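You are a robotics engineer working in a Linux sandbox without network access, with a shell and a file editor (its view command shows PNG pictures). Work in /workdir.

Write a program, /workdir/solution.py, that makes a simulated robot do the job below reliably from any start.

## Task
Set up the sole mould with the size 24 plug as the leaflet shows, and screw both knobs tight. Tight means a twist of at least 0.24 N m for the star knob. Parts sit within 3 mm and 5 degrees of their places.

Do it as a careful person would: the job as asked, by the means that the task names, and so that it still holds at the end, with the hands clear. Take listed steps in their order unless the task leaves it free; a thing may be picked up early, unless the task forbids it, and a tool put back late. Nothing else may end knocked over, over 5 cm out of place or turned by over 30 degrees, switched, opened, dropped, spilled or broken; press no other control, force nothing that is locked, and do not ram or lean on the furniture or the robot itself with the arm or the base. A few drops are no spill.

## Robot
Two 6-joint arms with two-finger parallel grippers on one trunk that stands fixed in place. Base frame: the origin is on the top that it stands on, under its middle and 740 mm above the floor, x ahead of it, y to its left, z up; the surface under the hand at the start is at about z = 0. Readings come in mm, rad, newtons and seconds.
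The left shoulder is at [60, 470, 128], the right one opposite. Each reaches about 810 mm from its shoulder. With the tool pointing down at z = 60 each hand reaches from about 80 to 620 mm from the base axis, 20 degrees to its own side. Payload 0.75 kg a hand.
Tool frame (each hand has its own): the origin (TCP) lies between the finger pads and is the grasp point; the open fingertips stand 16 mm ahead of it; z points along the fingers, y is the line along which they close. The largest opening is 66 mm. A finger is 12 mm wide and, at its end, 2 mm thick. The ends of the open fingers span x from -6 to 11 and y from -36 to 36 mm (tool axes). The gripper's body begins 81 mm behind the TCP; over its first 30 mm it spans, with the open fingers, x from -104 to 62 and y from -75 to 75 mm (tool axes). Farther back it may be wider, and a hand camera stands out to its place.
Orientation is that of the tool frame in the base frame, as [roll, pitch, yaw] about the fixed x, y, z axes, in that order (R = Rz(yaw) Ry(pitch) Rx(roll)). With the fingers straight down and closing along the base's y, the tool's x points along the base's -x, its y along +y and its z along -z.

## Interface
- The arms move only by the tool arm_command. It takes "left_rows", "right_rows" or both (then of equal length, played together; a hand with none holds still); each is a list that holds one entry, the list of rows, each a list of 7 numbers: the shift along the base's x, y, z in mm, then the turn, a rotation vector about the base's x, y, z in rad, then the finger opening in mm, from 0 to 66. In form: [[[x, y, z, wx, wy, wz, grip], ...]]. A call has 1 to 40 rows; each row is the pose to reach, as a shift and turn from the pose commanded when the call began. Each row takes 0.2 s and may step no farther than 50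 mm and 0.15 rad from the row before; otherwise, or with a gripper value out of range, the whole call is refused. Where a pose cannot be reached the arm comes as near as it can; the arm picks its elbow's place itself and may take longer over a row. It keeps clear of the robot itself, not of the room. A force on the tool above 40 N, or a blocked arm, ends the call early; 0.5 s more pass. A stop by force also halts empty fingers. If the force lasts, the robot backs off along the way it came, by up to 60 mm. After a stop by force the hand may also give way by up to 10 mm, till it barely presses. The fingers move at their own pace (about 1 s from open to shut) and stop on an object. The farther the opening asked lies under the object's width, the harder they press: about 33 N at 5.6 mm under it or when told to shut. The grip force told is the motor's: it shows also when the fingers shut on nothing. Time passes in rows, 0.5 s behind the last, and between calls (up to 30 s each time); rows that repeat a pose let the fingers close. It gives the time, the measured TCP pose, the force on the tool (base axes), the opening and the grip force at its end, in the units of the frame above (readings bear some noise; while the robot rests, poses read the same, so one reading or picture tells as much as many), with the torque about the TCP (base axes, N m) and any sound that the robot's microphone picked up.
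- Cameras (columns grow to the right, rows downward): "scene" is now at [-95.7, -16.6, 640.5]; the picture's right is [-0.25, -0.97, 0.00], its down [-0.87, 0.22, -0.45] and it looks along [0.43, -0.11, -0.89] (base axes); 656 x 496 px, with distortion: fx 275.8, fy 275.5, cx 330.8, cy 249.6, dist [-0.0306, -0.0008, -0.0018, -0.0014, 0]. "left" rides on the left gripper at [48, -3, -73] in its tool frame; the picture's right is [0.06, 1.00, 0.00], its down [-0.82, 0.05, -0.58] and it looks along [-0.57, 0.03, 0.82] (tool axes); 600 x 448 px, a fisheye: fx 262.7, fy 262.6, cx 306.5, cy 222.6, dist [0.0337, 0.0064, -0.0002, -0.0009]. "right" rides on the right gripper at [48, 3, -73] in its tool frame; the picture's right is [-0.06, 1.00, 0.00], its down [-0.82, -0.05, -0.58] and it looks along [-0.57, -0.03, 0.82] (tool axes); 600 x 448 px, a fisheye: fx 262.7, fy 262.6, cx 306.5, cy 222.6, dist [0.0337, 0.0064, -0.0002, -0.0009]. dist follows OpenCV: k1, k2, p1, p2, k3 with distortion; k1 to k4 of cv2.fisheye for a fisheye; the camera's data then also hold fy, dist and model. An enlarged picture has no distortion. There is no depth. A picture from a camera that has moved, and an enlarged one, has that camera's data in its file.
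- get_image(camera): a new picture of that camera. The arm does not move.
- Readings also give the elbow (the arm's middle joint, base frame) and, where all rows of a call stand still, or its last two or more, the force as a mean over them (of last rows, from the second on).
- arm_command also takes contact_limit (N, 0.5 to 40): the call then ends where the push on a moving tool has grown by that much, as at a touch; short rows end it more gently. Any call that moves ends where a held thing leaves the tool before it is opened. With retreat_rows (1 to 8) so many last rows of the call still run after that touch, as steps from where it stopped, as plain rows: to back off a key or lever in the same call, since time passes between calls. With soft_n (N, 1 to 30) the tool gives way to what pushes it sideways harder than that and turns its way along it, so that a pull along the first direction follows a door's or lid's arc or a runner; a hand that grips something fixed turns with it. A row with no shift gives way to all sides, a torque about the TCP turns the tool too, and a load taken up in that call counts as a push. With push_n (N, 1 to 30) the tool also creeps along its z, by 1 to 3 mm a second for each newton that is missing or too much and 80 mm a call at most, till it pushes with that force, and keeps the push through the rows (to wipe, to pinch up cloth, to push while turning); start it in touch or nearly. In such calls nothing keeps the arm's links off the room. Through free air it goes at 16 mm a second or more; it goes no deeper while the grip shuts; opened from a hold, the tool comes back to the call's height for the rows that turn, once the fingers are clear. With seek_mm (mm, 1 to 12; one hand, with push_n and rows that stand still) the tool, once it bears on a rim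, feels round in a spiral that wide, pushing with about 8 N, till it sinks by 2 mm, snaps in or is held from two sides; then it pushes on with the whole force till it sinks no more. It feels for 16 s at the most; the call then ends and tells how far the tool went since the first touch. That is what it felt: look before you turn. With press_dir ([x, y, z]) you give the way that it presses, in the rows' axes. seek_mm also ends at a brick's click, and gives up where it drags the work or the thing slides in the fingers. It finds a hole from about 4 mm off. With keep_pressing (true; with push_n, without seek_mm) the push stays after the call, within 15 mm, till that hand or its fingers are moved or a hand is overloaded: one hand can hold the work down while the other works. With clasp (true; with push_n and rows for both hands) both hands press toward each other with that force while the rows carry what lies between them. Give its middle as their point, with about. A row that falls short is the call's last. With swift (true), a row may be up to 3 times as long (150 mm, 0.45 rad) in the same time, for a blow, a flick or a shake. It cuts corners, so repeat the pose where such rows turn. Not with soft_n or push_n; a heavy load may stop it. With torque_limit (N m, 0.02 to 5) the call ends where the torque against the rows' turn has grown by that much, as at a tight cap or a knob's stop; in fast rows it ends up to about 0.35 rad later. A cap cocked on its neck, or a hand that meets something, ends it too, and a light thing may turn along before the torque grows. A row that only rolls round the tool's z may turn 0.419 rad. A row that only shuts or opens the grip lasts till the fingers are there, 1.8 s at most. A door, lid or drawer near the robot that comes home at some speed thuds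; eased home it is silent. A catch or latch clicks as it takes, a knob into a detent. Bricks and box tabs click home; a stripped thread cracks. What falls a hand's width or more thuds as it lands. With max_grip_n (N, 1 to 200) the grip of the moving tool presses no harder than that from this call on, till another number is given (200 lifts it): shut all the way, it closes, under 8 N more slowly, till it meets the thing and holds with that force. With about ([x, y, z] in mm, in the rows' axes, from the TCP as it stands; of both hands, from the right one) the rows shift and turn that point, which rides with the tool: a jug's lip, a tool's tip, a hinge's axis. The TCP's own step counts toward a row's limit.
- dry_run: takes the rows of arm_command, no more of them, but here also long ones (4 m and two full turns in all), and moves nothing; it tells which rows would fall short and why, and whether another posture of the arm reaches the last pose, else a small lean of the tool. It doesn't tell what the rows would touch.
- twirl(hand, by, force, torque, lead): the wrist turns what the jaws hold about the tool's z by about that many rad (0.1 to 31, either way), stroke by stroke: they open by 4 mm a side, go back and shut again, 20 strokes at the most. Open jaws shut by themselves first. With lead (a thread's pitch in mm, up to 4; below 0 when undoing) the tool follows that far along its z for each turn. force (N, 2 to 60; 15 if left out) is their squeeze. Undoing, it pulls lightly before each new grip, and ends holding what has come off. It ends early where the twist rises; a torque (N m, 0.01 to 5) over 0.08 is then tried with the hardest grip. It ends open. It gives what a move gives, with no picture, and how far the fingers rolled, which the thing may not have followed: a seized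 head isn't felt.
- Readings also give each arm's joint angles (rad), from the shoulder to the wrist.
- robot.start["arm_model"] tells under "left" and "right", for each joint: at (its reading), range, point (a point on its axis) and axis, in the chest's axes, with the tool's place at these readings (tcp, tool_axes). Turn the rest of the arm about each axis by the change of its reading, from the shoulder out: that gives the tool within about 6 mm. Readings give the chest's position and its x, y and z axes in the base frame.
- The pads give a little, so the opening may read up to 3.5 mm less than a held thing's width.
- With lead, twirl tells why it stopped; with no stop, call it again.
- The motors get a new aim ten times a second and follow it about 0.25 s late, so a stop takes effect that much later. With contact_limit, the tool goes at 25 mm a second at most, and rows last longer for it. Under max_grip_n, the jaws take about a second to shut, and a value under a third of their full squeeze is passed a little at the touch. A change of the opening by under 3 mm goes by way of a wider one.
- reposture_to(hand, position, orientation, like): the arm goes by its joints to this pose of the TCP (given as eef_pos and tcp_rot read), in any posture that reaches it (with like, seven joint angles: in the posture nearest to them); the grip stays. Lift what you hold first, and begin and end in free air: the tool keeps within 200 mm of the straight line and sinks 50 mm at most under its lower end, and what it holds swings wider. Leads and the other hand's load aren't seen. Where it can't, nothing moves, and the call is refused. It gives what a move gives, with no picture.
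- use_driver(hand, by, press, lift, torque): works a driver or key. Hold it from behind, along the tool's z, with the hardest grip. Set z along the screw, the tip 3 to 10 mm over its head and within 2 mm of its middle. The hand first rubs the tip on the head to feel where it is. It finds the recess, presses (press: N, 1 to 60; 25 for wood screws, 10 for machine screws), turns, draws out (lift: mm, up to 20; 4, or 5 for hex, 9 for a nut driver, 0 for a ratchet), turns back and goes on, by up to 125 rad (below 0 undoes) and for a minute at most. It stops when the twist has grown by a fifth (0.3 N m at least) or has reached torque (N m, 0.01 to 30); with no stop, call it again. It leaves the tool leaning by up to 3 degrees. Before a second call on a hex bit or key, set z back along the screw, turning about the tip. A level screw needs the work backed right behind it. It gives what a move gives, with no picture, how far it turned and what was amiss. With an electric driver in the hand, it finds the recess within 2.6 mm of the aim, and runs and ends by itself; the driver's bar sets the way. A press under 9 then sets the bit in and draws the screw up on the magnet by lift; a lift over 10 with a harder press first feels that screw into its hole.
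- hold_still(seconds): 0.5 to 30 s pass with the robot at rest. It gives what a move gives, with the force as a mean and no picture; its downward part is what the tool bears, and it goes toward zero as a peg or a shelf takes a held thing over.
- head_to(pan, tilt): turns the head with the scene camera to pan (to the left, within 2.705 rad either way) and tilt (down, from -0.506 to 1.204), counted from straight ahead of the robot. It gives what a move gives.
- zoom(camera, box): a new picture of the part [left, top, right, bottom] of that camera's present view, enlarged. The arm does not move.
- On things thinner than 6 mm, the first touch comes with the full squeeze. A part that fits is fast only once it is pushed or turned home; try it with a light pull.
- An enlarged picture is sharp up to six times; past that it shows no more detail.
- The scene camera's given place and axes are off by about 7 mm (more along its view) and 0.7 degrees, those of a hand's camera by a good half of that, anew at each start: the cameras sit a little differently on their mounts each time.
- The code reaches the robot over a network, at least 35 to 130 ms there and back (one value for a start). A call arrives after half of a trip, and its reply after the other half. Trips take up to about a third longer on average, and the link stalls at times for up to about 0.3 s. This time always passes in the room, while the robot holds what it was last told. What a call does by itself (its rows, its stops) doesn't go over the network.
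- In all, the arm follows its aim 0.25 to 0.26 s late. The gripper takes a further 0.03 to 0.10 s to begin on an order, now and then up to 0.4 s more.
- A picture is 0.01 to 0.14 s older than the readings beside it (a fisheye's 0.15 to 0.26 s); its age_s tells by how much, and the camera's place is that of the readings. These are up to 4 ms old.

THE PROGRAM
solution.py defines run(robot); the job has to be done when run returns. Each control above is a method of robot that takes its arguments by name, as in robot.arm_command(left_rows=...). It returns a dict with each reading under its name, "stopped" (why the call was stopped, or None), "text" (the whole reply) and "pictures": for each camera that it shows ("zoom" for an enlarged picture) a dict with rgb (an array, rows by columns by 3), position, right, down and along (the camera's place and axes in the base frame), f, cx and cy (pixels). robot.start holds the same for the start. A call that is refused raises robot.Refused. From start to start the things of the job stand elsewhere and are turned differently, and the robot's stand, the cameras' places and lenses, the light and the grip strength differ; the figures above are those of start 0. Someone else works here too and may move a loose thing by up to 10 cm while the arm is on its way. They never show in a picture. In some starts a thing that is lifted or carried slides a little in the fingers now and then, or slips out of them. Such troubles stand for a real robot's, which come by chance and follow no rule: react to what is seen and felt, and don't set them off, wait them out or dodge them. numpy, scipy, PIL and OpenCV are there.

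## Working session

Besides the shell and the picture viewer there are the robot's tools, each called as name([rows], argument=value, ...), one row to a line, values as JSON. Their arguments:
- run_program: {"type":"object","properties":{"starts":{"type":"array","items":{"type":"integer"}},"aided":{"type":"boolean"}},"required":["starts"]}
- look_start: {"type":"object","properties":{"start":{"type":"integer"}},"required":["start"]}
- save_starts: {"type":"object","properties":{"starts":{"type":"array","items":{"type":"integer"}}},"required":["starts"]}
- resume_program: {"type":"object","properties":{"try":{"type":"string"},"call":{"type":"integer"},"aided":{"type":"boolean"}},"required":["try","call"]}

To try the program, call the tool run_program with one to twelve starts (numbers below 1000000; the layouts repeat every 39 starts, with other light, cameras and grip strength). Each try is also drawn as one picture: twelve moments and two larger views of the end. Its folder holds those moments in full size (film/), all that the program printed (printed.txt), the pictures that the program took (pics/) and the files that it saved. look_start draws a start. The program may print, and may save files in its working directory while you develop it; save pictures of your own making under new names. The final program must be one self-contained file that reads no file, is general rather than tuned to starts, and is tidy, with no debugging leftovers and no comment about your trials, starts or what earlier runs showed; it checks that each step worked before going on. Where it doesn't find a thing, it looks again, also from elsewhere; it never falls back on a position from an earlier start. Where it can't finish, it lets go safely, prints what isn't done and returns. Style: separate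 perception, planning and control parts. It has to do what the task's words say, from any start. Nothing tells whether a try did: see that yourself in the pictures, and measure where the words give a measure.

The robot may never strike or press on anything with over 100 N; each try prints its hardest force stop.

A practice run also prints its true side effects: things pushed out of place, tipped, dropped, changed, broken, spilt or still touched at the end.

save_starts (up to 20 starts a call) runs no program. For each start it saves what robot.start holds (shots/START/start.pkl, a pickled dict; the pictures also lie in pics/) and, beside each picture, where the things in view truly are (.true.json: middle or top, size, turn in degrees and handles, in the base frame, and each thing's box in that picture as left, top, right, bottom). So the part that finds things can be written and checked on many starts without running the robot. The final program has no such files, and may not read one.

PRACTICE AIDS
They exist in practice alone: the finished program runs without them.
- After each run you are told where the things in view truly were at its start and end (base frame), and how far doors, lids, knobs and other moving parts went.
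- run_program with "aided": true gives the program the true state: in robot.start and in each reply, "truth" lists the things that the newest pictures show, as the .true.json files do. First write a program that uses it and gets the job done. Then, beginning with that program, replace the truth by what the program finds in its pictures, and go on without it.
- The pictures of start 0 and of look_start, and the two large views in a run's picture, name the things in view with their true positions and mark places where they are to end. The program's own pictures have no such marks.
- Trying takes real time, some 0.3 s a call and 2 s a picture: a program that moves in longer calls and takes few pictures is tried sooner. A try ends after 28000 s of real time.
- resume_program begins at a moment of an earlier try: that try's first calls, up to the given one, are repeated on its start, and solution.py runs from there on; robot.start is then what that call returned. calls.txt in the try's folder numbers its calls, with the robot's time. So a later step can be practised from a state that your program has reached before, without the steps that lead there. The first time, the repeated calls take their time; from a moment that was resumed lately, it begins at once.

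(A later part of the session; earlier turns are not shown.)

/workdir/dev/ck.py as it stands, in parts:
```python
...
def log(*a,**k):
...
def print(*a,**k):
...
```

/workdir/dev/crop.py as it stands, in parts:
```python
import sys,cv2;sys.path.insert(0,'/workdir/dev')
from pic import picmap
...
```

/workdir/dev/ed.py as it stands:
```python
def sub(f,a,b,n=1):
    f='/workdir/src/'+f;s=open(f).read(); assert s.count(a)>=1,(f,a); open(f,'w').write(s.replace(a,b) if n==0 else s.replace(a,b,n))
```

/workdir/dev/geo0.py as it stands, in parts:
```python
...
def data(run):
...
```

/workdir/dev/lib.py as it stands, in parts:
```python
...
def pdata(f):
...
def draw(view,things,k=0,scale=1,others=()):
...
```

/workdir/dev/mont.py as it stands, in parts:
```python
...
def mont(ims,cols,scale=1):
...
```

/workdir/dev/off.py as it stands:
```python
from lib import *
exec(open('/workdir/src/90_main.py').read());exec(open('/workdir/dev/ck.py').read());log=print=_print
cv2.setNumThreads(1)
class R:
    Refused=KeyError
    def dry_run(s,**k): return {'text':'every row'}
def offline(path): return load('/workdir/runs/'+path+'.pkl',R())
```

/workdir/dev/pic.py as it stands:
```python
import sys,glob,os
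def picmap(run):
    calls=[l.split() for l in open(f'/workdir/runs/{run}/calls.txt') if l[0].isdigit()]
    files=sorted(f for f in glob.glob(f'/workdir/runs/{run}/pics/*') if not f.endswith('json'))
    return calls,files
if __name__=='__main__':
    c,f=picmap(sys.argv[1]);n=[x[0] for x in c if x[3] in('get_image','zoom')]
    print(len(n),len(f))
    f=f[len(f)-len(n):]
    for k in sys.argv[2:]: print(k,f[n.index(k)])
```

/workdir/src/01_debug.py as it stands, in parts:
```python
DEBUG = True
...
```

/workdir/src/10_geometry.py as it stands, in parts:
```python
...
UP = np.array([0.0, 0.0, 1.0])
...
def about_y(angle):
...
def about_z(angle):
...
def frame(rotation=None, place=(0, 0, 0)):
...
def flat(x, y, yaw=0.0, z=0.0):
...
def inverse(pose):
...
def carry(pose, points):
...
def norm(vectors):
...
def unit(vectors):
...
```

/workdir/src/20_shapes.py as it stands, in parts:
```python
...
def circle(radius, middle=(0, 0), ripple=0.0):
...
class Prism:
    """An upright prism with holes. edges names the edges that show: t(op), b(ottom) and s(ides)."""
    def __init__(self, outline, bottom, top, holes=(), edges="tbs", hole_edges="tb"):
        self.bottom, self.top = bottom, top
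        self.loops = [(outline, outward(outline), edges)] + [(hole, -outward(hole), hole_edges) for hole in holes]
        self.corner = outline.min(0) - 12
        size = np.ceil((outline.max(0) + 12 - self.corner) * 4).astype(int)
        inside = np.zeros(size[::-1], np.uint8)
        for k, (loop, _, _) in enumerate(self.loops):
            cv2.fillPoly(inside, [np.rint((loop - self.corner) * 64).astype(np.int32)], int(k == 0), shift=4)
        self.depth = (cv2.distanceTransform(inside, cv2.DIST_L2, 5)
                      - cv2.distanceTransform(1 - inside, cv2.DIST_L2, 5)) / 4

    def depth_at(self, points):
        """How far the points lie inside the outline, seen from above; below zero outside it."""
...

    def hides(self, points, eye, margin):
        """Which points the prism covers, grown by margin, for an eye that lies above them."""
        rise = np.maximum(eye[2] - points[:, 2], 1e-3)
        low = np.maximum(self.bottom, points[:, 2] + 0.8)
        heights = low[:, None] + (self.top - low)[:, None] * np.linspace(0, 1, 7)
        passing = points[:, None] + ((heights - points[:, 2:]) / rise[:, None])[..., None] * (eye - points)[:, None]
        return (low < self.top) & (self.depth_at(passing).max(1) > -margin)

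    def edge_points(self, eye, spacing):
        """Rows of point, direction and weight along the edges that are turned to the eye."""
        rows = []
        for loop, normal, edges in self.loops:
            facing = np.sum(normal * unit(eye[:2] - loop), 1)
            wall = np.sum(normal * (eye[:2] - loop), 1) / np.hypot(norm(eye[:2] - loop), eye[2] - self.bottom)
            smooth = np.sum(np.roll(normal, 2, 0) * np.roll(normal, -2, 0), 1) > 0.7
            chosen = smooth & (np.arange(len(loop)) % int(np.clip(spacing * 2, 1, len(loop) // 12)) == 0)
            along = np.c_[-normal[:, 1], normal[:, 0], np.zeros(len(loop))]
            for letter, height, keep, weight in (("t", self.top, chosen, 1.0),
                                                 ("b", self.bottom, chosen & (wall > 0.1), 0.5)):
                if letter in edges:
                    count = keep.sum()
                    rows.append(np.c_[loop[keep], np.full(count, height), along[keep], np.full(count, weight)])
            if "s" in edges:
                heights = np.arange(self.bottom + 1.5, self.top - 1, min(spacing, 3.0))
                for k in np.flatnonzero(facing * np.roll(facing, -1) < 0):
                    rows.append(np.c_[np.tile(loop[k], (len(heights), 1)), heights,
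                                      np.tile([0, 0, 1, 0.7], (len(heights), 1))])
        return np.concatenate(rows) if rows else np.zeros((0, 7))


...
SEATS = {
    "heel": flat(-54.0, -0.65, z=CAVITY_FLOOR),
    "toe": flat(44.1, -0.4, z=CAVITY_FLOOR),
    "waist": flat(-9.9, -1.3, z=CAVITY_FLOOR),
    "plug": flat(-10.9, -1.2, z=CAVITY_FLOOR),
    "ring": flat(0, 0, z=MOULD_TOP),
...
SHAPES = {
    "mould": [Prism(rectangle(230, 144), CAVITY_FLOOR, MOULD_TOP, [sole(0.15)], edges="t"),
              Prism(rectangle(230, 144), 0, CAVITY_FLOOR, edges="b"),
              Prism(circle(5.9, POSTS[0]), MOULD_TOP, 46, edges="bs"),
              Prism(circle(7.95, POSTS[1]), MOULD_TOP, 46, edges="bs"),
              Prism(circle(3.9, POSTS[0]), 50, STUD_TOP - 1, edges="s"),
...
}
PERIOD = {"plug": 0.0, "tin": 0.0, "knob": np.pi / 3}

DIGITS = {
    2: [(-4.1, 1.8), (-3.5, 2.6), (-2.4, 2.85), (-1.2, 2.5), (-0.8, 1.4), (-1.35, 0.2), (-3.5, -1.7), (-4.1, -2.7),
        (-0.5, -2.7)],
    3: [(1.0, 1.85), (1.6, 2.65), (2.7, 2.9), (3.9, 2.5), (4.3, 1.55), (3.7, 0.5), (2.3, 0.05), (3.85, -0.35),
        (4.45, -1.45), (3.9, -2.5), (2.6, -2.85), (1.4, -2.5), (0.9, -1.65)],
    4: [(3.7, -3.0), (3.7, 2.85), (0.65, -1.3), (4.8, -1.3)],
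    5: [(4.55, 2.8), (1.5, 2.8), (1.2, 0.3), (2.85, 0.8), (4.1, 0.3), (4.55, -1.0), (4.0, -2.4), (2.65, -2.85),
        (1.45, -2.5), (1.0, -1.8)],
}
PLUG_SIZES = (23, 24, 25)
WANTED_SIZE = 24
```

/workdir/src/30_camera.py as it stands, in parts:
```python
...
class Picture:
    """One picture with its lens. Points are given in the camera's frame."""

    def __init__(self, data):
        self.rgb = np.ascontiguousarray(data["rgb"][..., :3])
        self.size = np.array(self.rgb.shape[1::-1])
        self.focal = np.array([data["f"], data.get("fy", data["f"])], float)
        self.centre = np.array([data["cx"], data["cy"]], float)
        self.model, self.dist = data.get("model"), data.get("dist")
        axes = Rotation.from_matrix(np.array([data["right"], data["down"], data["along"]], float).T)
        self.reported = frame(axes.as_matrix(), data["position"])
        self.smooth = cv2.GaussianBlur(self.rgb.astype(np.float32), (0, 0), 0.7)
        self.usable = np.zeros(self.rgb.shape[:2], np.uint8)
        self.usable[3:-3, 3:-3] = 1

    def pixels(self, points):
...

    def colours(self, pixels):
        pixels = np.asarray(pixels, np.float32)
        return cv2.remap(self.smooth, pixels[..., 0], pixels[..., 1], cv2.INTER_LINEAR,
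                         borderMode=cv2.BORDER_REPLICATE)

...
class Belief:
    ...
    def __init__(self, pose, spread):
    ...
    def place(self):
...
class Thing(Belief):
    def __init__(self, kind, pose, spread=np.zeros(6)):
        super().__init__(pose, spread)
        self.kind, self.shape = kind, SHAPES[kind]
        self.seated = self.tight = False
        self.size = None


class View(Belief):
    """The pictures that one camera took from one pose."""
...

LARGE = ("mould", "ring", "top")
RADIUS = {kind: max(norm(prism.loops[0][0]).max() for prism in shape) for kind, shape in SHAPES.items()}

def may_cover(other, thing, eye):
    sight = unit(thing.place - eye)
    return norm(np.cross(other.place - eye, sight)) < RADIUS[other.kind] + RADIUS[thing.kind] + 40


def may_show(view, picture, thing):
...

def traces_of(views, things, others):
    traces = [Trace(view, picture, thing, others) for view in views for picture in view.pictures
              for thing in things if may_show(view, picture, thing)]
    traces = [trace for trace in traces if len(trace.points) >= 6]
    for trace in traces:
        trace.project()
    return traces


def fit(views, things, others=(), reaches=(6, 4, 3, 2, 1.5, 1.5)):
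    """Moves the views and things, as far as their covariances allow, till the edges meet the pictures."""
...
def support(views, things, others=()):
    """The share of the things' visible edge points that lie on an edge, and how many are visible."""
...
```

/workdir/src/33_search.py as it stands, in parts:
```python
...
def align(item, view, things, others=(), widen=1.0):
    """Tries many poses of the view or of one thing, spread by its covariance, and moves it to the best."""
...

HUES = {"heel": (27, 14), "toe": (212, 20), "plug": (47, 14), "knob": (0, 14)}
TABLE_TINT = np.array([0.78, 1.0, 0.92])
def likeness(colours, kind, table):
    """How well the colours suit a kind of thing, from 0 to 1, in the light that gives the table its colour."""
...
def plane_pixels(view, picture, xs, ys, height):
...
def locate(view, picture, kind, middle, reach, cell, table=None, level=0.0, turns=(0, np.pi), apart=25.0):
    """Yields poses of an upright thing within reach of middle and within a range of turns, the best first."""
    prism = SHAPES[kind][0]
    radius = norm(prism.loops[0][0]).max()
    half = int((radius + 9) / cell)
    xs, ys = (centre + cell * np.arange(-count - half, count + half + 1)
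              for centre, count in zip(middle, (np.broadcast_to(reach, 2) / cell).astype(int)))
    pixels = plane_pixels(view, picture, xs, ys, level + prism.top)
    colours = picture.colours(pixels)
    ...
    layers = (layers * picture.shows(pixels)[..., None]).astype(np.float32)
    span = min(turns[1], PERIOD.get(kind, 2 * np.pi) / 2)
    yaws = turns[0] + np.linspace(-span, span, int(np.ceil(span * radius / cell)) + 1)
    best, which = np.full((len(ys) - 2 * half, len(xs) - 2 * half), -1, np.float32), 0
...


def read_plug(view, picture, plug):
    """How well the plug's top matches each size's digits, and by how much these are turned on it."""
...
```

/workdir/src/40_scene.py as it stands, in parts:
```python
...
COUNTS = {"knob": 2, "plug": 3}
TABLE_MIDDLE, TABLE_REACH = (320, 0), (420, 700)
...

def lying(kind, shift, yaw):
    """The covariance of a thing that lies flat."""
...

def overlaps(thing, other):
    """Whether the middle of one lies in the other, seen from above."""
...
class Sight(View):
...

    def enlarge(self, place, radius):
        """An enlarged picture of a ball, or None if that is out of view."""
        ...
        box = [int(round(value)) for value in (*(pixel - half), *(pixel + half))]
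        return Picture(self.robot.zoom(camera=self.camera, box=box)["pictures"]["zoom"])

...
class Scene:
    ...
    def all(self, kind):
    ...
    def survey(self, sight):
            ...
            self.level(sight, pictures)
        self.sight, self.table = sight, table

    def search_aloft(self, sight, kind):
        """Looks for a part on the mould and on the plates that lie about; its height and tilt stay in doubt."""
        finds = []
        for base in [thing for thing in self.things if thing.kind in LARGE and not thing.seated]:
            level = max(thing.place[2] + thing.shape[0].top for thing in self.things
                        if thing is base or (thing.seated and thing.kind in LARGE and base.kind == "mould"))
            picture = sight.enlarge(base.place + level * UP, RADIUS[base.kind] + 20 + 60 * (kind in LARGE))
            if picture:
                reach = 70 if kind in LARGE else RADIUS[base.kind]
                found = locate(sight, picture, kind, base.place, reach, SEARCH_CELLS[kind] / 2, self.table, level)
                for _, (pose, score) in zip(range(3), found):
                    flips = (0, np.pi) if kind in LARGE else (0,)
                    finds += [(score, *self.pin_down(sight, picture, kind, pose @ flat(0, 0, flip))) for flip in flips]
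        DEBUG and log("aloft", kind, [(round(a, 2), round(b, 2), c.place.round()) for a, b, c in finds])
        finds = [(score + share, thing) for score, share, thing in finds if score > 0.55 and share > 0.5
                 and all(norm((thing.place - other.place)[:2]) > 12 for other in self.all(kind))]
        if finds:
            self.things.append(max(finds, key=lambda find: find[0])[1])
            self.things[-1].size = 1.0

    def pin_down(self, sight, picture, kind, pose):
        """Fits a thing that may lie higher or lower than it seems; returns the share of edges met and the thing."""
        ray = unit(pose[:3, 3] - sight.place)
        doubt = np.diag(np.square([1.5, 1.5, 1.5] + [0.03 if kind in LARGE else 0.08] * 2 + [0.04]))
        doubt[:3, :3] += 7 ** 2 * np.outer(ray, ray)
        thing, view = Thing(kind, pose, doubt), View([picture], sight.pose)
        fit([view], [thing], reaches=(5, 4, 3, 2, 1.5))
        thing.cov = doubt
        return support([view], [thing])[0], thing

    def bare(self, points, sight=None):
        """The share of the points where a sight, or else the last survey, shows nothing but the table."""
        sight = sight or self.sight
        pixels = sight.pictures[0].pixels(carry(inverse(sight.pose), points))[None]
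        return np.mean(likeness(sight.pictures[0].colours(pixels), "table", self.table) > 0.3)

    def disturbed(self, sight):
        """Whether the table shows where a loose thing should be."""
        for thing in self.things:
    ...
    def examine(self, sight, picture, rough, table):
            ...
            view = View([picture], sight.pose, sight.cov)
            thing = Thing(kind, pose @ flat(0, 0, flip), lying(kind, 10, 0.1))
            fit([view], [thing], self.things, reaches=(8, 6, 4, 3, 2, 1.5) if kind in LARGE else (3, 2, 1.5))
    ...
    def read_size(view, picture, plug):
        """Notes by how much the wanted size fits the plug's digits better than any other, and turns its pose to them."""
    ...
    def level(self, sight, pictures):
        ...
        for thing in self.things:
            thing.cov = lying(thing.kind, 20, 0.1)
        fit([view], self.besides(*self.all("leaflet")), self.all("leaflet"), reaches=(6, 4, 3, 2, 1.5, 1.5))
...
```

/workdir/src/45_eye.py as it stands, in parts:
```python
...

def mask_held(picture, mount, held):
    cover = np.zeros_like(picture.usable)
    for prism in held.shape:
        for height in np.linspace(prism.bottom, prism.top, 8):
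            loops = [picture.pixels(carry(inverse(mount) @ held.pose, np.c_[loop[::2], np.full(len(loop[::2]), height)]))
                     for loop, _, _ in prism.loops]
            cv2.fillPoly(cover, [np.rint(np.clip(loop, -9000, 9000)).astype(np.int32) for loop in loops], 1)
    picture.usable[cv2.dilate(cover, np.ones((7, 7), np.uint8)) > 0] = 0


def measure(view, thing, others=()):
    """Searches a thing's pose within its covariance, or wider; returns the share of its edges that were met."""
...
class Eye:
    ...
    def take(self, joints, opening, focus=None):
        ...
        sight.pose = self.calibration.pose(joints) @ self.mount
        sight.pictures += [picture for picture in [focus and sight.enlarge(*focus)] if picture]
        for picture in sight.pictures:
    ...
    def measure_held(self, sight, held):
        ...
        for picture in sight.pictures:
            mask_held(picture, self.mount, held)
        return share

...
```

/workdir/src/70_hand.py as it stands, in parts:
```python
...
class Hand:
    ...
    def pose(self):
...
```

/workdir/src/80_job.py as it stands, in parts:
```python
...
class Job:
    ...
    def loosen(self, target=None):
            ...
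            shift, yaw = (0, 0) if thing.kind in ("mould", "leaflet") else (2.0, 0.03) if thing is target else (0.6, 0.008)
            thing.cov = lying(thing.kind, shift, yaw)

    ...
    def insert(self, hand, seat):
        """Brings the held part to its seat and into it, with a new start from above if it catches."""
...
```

```bash
cd /workdir; rm -rf .gitignore; mkdir -p bak; cp -r src bak/src035; cat > /tmp/e1.py <<'E'
import sys;sys.path.insert(0,'/workdir/dev')
from ed import sub
import re
def between(f,a,b,new):
    f='/workdir/src/'+f;s=open(f).read();i=s.index(a);j=s.index(b,i) if b else len(s);open(f,'w').write(s[:i]+new+s[j:])
between('20_shapes.py','    def hides(','    def edge_points','''    def hides(self, points, eye, margin):
        """Which points the prism, grown by margin, covers for the eye."""
        ray = unit(eye - points)
        crossings = (np.array([[self.bottom], [self.top]]) - points[:, 2]) / np.where(ray[:, 2], ray[:, 2], 1e-6)
        first = np.maximum(crossings.min(0), 1.0)
        last = np.min([crossings.max(0), norm(eye - points),
                       (norm(points[:, :2]) + self.radius) / (norm(ray[:, :2]) + 1e-6)], 0)
        passing = points[:, None] + np.linspace(first, last, 7).T[..., None] * ray[:, None]
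        return (first < last) & (self.depth_at(passing).max(1) > -margin)

''')
sub('20_shapes.py','self.bottom, self.top = bottom, top\n','self.bottom, self.top, self.radius = bottom, top, norm(outline).max()\n')
sub('20_shapes.py','chosen & (wall > 0.1), 0.5)','chosen & ((wall > 0.1) | (eye[2] < self.bottom)), 0.5)')
sub('20_shapes.py','''PERIOD = {"plug": 0.0, "tin": 0.0, "knob": np.pi / 3}
''','''PERIOD = {"plug": 0.0, "tin": 0.0, "knob": np.pi / 3}
RADIUS = {kind: max(prism.radius for prism in shape) for kind, shape in SHAPES.items()}
LARGE = ("mould", "ring", "top")
# The tilts at which a part that has fallen may come to rest.
RESTS = {"plug": (0.0, np.pi / 2, np.pi), "knob": (0.0, 1.21, np.pi / 2, np.pi)}


def middle_of(kind):
    return SHAPES[kind][0].top / 2 * UP


def resting(kind, tilt, x=0.0, y=0.0, heading=0.0, level=0.0):
    """The pose of a part that lies on a level with its middle over x, y and its top tilted toward the heading."""
    if not tilt:
        return flat(x, y, heading, level)
    axes = about_z(heading) @ about_y(tilt) @ about_z(np.pi / 6)
    lowest = min((prism.loops[0][0] @ axes[2, :2]).min() + height * axes[2, 2]
                 for prism in SHAPES[kind] for height in (prism.bottom, prism.top))
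    return frame(axes, (*((x, y) - (axes @ middle_of(kind))[:2]), level - lowest))

''')
between('30_camera.py','LARGE = ("mould"','def may_cover','')
sub('33_search.py','''    radius = norm(prism.loops[0][0]).max()
    half = int((radius + 9) / cell)''','''    half = int((prism.radius + 9) / cell)''')
sub('33_search.py','span * radius / cell','span * prism.radius / cell')
sub('30_camera.py','''    def __init__(self, data):
        self.rgb = np.ascontiguousarray(data["rgb"][..., :3])
        self.size = np.array(self.rgb.shape[1::-1])
        self.focal = np.array([data["f"], data.get("fy", data["f"])], float)
        self.centre = np.array([data["cx"], data["cy"]], float)
''','''    def __init__(self, data, scale=1.0):
        self.rgb = cv2.resize(np.ascontiguousarray(data["rgb"][..., :3]), None, None, scale, scale, cv2.INTER_AREA)
        self.size = np.array(self.rgb.shape[1::-1])
        self.focal = np.array([data["f"], data.get("fy", data["f"])]) * scale
        self.centre = (np.array([data["cx"], data["cy"]]) + 0.5) * scale - 0.5
''')
sub('30_camera.py','''        self.seated = self.tight = False
        self.size = None
''','''        self.seated = self.tight = self.aloft = False
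        self.rest, self.size = 0.0, None

    @property
    def middle(self):
        return carry(self.pose, middle_of(self.kind))
''')
sub('30_camera.py','''def traces_of(''','''def silhouette(picture, camera, pose, prism):
    """The pixels that a prism covers."""
    cover = np.zeros_like(picture.usable)
    slices = []
    for height in np.linspace(prism.bottom, prism.top, 8):
        loops = [np.c_[loop[::2], np.full(len(loop[::2]), height)] for loop, _, _ in prism.loops]
        loops = [picture.pixels(carry(inverse(camera) @ pose, loop)) for loop in loops]
        slices.append([np.rint(np.clip(loop, -9000, 9000)).astype(np.int32) for loop in loops])
        cv2.fillPoly(cover, slices[-1], 1)
    if prism.radius < 20:
        cv2.fillConvexPoly(cover, cv2.convexHull(np.concatenate([loops[0] for loops in slices])), 1)
    return cover


def traces_of(''')
between('45_eye.py','def mask_held','def measure','')
sub('45_eye.py','''            mask_held(picture, self.mount, held)
''','''            for prism in held.shape:
                picture.leave_out(silhouette(picture, self.mount, held.pose, prism))
''')
sub('35_fingers.py','    picture.usable[cv2.dilate(cover, np.ones((7, 7), np.uint8)) > 0] = 0','    picture.leave_out(cover)')
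sub('30_camera.py','''    def colours(self''','''    def leave_out(self, cover):
        self.usable[cv2.dilate(cover, np.ones((7, 7), np.uint8)) > 0] = 0

    def colours(self''')
sub('40_scene.py','def enlarge(self, place, radius):','def enlarge(self, place, radius, scale=1.0):')
sub('40_scene.py','["pictures"]["zoom"])','["pictures"]["zoom"], scale)')
sub('45_eye.py','sight.enlarge(*focus)]','sight.enlarge(*focus, 0.4)]')
between('40_scene.py','def lying(','def overlaps','''def lying(shift, yaw):
    """The covariance of a thing that lies on the table."""
    return np.diag(np.square([shift, shift, 0.0, 0.0, 0.0, yaw]))


''')
sub('40_scene.py','lying(kind, 10, 0.1)','lying(10, 0.1)')
sub('40_scene.py','lying(thing.kind, 20, 0.1)','lying(20, 0.1)')
sub('80_job.py','lying(thing.kind, shift, yaw)','lying(shift, yaw)')
sub('33_search.py','''def read_plug(''','''PAINTS = {"plug": ("plug",), "knob": ("knob", "plug")}


def paint_match(view, picture, thing, tints):
    """How well a plug or knob covers the patches of its colours, from 0 to 1."""
    labels = np.full(picture.usable.shape, -1)
    eye = carry(inverse(thing.pose), view.place)
    for k, prism in sorted(enumerate(thing.shape), key=lambda pair: -abs(eye[2] - (pair[1].top + pair[1].bottom) / 2)):
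        labels[silhouette(picture, view.pose, thing.pose, prism) > 0] = k
    labels[picture.usable == 0] = -1
    common = sum(tint[labels == k].sum() for k, tint in enumerate(tints))
    return common / (np.sum(labels >= 0) + sum(tint.sum() for tint in tints) - common + 1)


def tints_of(view, picture, kind, table, others):
    """Where the picture shows the colours of a plug or knob, apart from other things that have them too."""
    free = picture.usable.copy()
    for other in others:
        if other.kind in ("plug", "knob", "heel", "tin", "leaflet") and (
                may_show(view, picture, other) or other.kind == "leaflet" and picture.model != "fisheye"):
            for prism in other.shape:
                free[cv2.dilate(silhouette(picture, view.pose, other.pose, prism), None) > 0] = 0
    return [likeness(picture.smooth, paint, table) * free for paint in PAINTS[kind]]


def match_rests(view, kind, middle, level, table, others):
    """Tries all ways that a plug or knob may lie near a point; returns the best score, up to 2, and that thing."""
    picture, results = view.pictures[0], []
    ray = unit(middle - view.place)
    tints = tints_of(view, picture, kind, table, others)
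    near = silhouette(picture, view.pose, flat(*middle[:2], 0, middle[2]), Prism(circle(RADIUS[kind] + 8), -15, 15))
    tints = [tint * near for tint in tints]
    for rest in RESTS[kind]:
        period = PERIOD[kind] if np.sin(rest) < 0.1 else np.pi if kind == "plug" else 2 * np.pi
        for heading in np.arange(0, period + 0.01 * (not period), np.pi / 6):
            height = carry(resting(kind, rest, level=level), middle_of(kind))[2]
            thing = Thing(kind, resting(kind, rest, *(middle + ray * (height - middle[2]) / ray[2])[:2], heading, level))
            thing.rest, thing.aloft = rest, level > 3
            thing.cov = doubt = lying(3.0, 0.2) + thing.aloft * np.diag(np.square([0, 0, 3, 0.1, 0.1, 0]))
            align(thing, view, [thing], others)
            fit([view], [thing], others, reaches=(4, 3, 2, 1.5))
            thing.cov = doubt
            results.append((support([view], [thing], others)[0] + paint_match(view, picture, thing, tints), thing))
    DEBUG and log("  rests", kind, [(round(float(s), 2), round(t.rest, 1), round(np.degrees(np.arctan2(t.pose[1, 2], t.pose[0, 2])))) for s, t in sorted(results, key=lambda r: -r[0])[:5]])
    return max(results, key=lambda result: result[0])


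def read_plug(''')
sub('33_search.py','"plug": (47, 14)','"plug": (50, 18)')
E
python3 /tmp/e1.py; sed -i 's/^def sub/def between(f,a,b,new):\n    f="\/workdir\/src\/"+f;s=open(f).read();i=s.index(a);j=s.index(b,i) if b else len(s);open(f,"w").write(s[:i]+new+s[j:])\ndef sub/' dev/ed.py; cat dev/ed.py; cat runs/035_start5/pics/000_scene.json | head -c 600; ls runs/035_start5/pics | tail -5
```

```text
def between(f,a,b,new):
    f="/workdir/src/"+f;s=open(f).read();i=s.index(a);j=s.index(b,i) if b else len(s);open(f,"w").write(s[:i]+new+s[j:])
def sub(f,a,b,n=1):
    f='/workdir/src/'+f;s=open(f).read(); assert s.count(a)>=1,(f,a); open(f,'w').write(s.replace(a,b) if n==0 else s.replace(a,b,n))
{"position": [-94.0, 5.6, 640.4], "right": [0.084, -0.9965, 0.0], "down": [-0.8911, -0.0751, -0.4475], "along": [0.4459, 0.0376, -0.8943], "f": 333.8, "cx": 330.8, "cy": 249.6, "fy": 333.5, "dist": [-0.0306, -0.0008, -0.0018, -0.0014, 0], "model": "radial", "age_s": 0.093}307_zoom.png
308_zoom.json
308_zoom.png
312_left.json
312_left.png
```

```bash
cd /workdir; cat > /tmp/e2.py <<'E'
import sys;sys.path.insert(0,'/workdir/dev')
from ed import sub,between
sub('33_search.py','''        if other.kind in ("plug", "knob", "heel", "tin", "leaflet") and (
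                may_show(view, picture, other) or other.kind == "leaflet" and picture.model != "fisheye"):
''','''        if other.kind in ("plug", "knob", "heel", "tin") and may_show(view, picture, other):
''')
sub('40_scene.py','''        self.sight, self.table = sight, table

''','''        self.sight, self.table = sight, table
        for kind in RESTS:
            if self.all("mould") and len(self.all(kind)) < COUNTS[kind]:
                self.search_fallen(sight, kind)

    def surface(self, point):
        """The height of what lies at a point, or of the table."""
        return max([0.0] + [thing.place[2] + prism.top for thing in self.things if thing.kind in (*SEATS, "mould")
                            for prism in thing.shape if prism.depth_at(carry(inverse(thing.pose), point)) > 0])

    def search_fallen(self, sight, kind):
        """Looks by their colour for plugs or knobs that lie on their side, on their head or on other things."""
        wide, height = sight.pictures[0], middle_of(kind)[2]
        xs, ys = (centre + np.arange(-reach, reach, 3.0) for centre, reach in zip(TABLE_MIDDLE, TABLE_REACH))
        pixels = plane_pixels(sight, wide, xs, ys, height).astype(np.float32)
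        tint = cv2.remap(tints_of(sight, wide, kind, self.table, self.things)[0].astype(np.float32), pixels, None, 1)
        tint = cv2.GaussianBlur(tint, (0, 0), RADIUS[kind] / 6)
        for _ in range(40):
            row, column = np.unravel_index(tint.argmax(), tint.shape)
            if tint.max() < 0.25 or len(self.all(kind)) == COUNTS[kind]:
                return
            cv2.circle(tint, (int(column), int(row)), int(RADIUS[kind] / 1.5), 0, -1)
            point = np.array([xs[column], ys[row], height])
            if self.bare(point + np.c_[circle(28)[::8], np.zeros(len(circle(28)[::8]))]) < 0.2 and not self.surface(point):
                continue
            if any(prism.hides(carry(inverse(other.pose), point[None]), carry(inverse(other.pose), sight.place), 5)[0]
                   for other in self.all("leaflet") + self.all("tin") for prism in other.shape):
                continue
            ray = point + np.outer(np.arange(70, -1, -1), (sight.place - point) / (sight.place[2] - height))
            point = next(step for step in ray if step[2] < self.surface(step) + height + 0.5)
            picture = sight.enlarge(point, 40, 0.7)
            if picture:
                view = View([picture], sight.pose)
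                score, thing = match_rests(view, kind, point, self.surface(point), self.table, self.things)
                if score > 1.1 and (thing.rest or thing.aloft or kind != "plug" or self.read_size(view, picture, thing)):
                    self.things.append(thing)
                elif score > 1.1:
                    thing.pose, thing.rest = resting(kind, np.pi, *thing.place[:2]), np.pi
                    self.things.append(thing)

''')
E
python3 /tmp/e2.py; cat > dev/t1.py <<'E'
from off import *
from pic import picmap
def P(run,k,scale=1.):
    c,f=picmap(run);n=[x[0] for x in c if x[3] in('get_image','zoom')];f=f[len(f)-len(n):]
    return Picture(pdata(f[n.index(str(k))]),scale)
ims=[]
for run,ck,w,z,kind,pt in (('035_start5','ck3',180,187,'plug',None),('035_start3','ck6',383,385,'knob',None),('035_start3','ck6',383,384,'knob',None)):
    j=offline(run+'/'+ck);sc=j.scene
    wide=P(run,w);pose=wide.reported@sc.mount
    for scale in (0.5,0.7,1.0):
        pic_=P(run,z,scale);v=View([pic_],pose)
        d=(pose[:3,:3]@np.r_[(pic_.size/2-pic_.centre)/pic_.focal,1]);pt=pose[:3,3]+d*(10-pose[2,3])/d[2]
        t=time.time();s,th=match_rests(v,kind,pt,0,sc.table,[x for x in sc.things if norm(x.place-pt)>25 and x.kind!=kind or x.kind=='plug' and x.size<0]);print(time.time()-t,th.middle)
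        c=(pic_.size/2/scale*2).astype(int);ims.append(draw(v,[th],scale=2/scale)[c[1]-120:c[1]+120,c[0]-150:c[0]+150])
cv2.imwrite('/workdir/tmp/a.png',mont(ims,3))
E
cd dev; export OMP_NUM_THREADS=1 OPENBLAS_NUM_THREADS=1; python3 t1.py
```

```text
  rests plug [(1.76, 1.6, 69), (1.75, 1.6, 68), (1.52, 1.6, 156), (1.45, 1.6, -19), (1.39, 3.1, -141)]
0.3482193946838379 [ 256.14 -245.66    8.8 ]
  rests plug [(1.71, 1.6, 68), (1.71, 1.6, 68), (1.36, 1.6, 158), (1.33, 3.1, -105), (1.33, 1.6, -20)]
0.4778449535369873 [ 256.01 -245.68    8.8 ]
  rests plug [(1.68, 1.6, 68), (1.68, 1.6, 68), (1.26, 1.6, -22), (1.24, 3.1, -120), (1.21, 1.6, 157)]
0.761554479598999 [ 256.05 -245.73    8.8 ]
  rests knob [(1.35, 1.6, -158), (1.27, 1.6, -156), (0.97, 0.0, -26), (0.92, 1.6, 165), (0.91, 1.2, -152)]
1.3003034591674805 [  51.05 -207.35   16.36]
  rests knob [(1.23, 1.6, -157), (1.22, 1.6, -157), (0.83, 1.2, -153), (0.8, 0.0, 77), (0.79, 0.0, -24)]
2.617408275604248 [  50.81 -206.6    16.36]
  rests knob [(1.55, 1.6, -160), (1.55, 1.6, -160), (0.78, 1.2, -152), (0.71, 0.0, 134), (0.7, 0.0, -169)]
4.156398773193359 [  52.53 -211.42   16.36]
  rests knob [(1.85, 0.0, -49), (1.85, 0.0, 123), (1.24, 1.2, 120), (1.15, 1.2, 150), (1.14, 1.2, -150)]
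1.7859997749328613 [ 363.48 -221.02   13.25]
  rests knob [(1.89, 0.0, 19), (1.89, 0.0, 51), (1.18, 1.2, 125), (1.15, 1.2, 151), (1.06, 1.2, -152)]
2.366722583770752 [ 363.5  -221.05   13.25]
  rests knob [(1.91, 0.0, 27), (1.91, 0.0, -30), (1.05, 1.2, 152), (1.03, 1.2, -180), (1.02, 1.2, 111)]
4.12427830696106 [ 363.53 -221.08   13.25]
```

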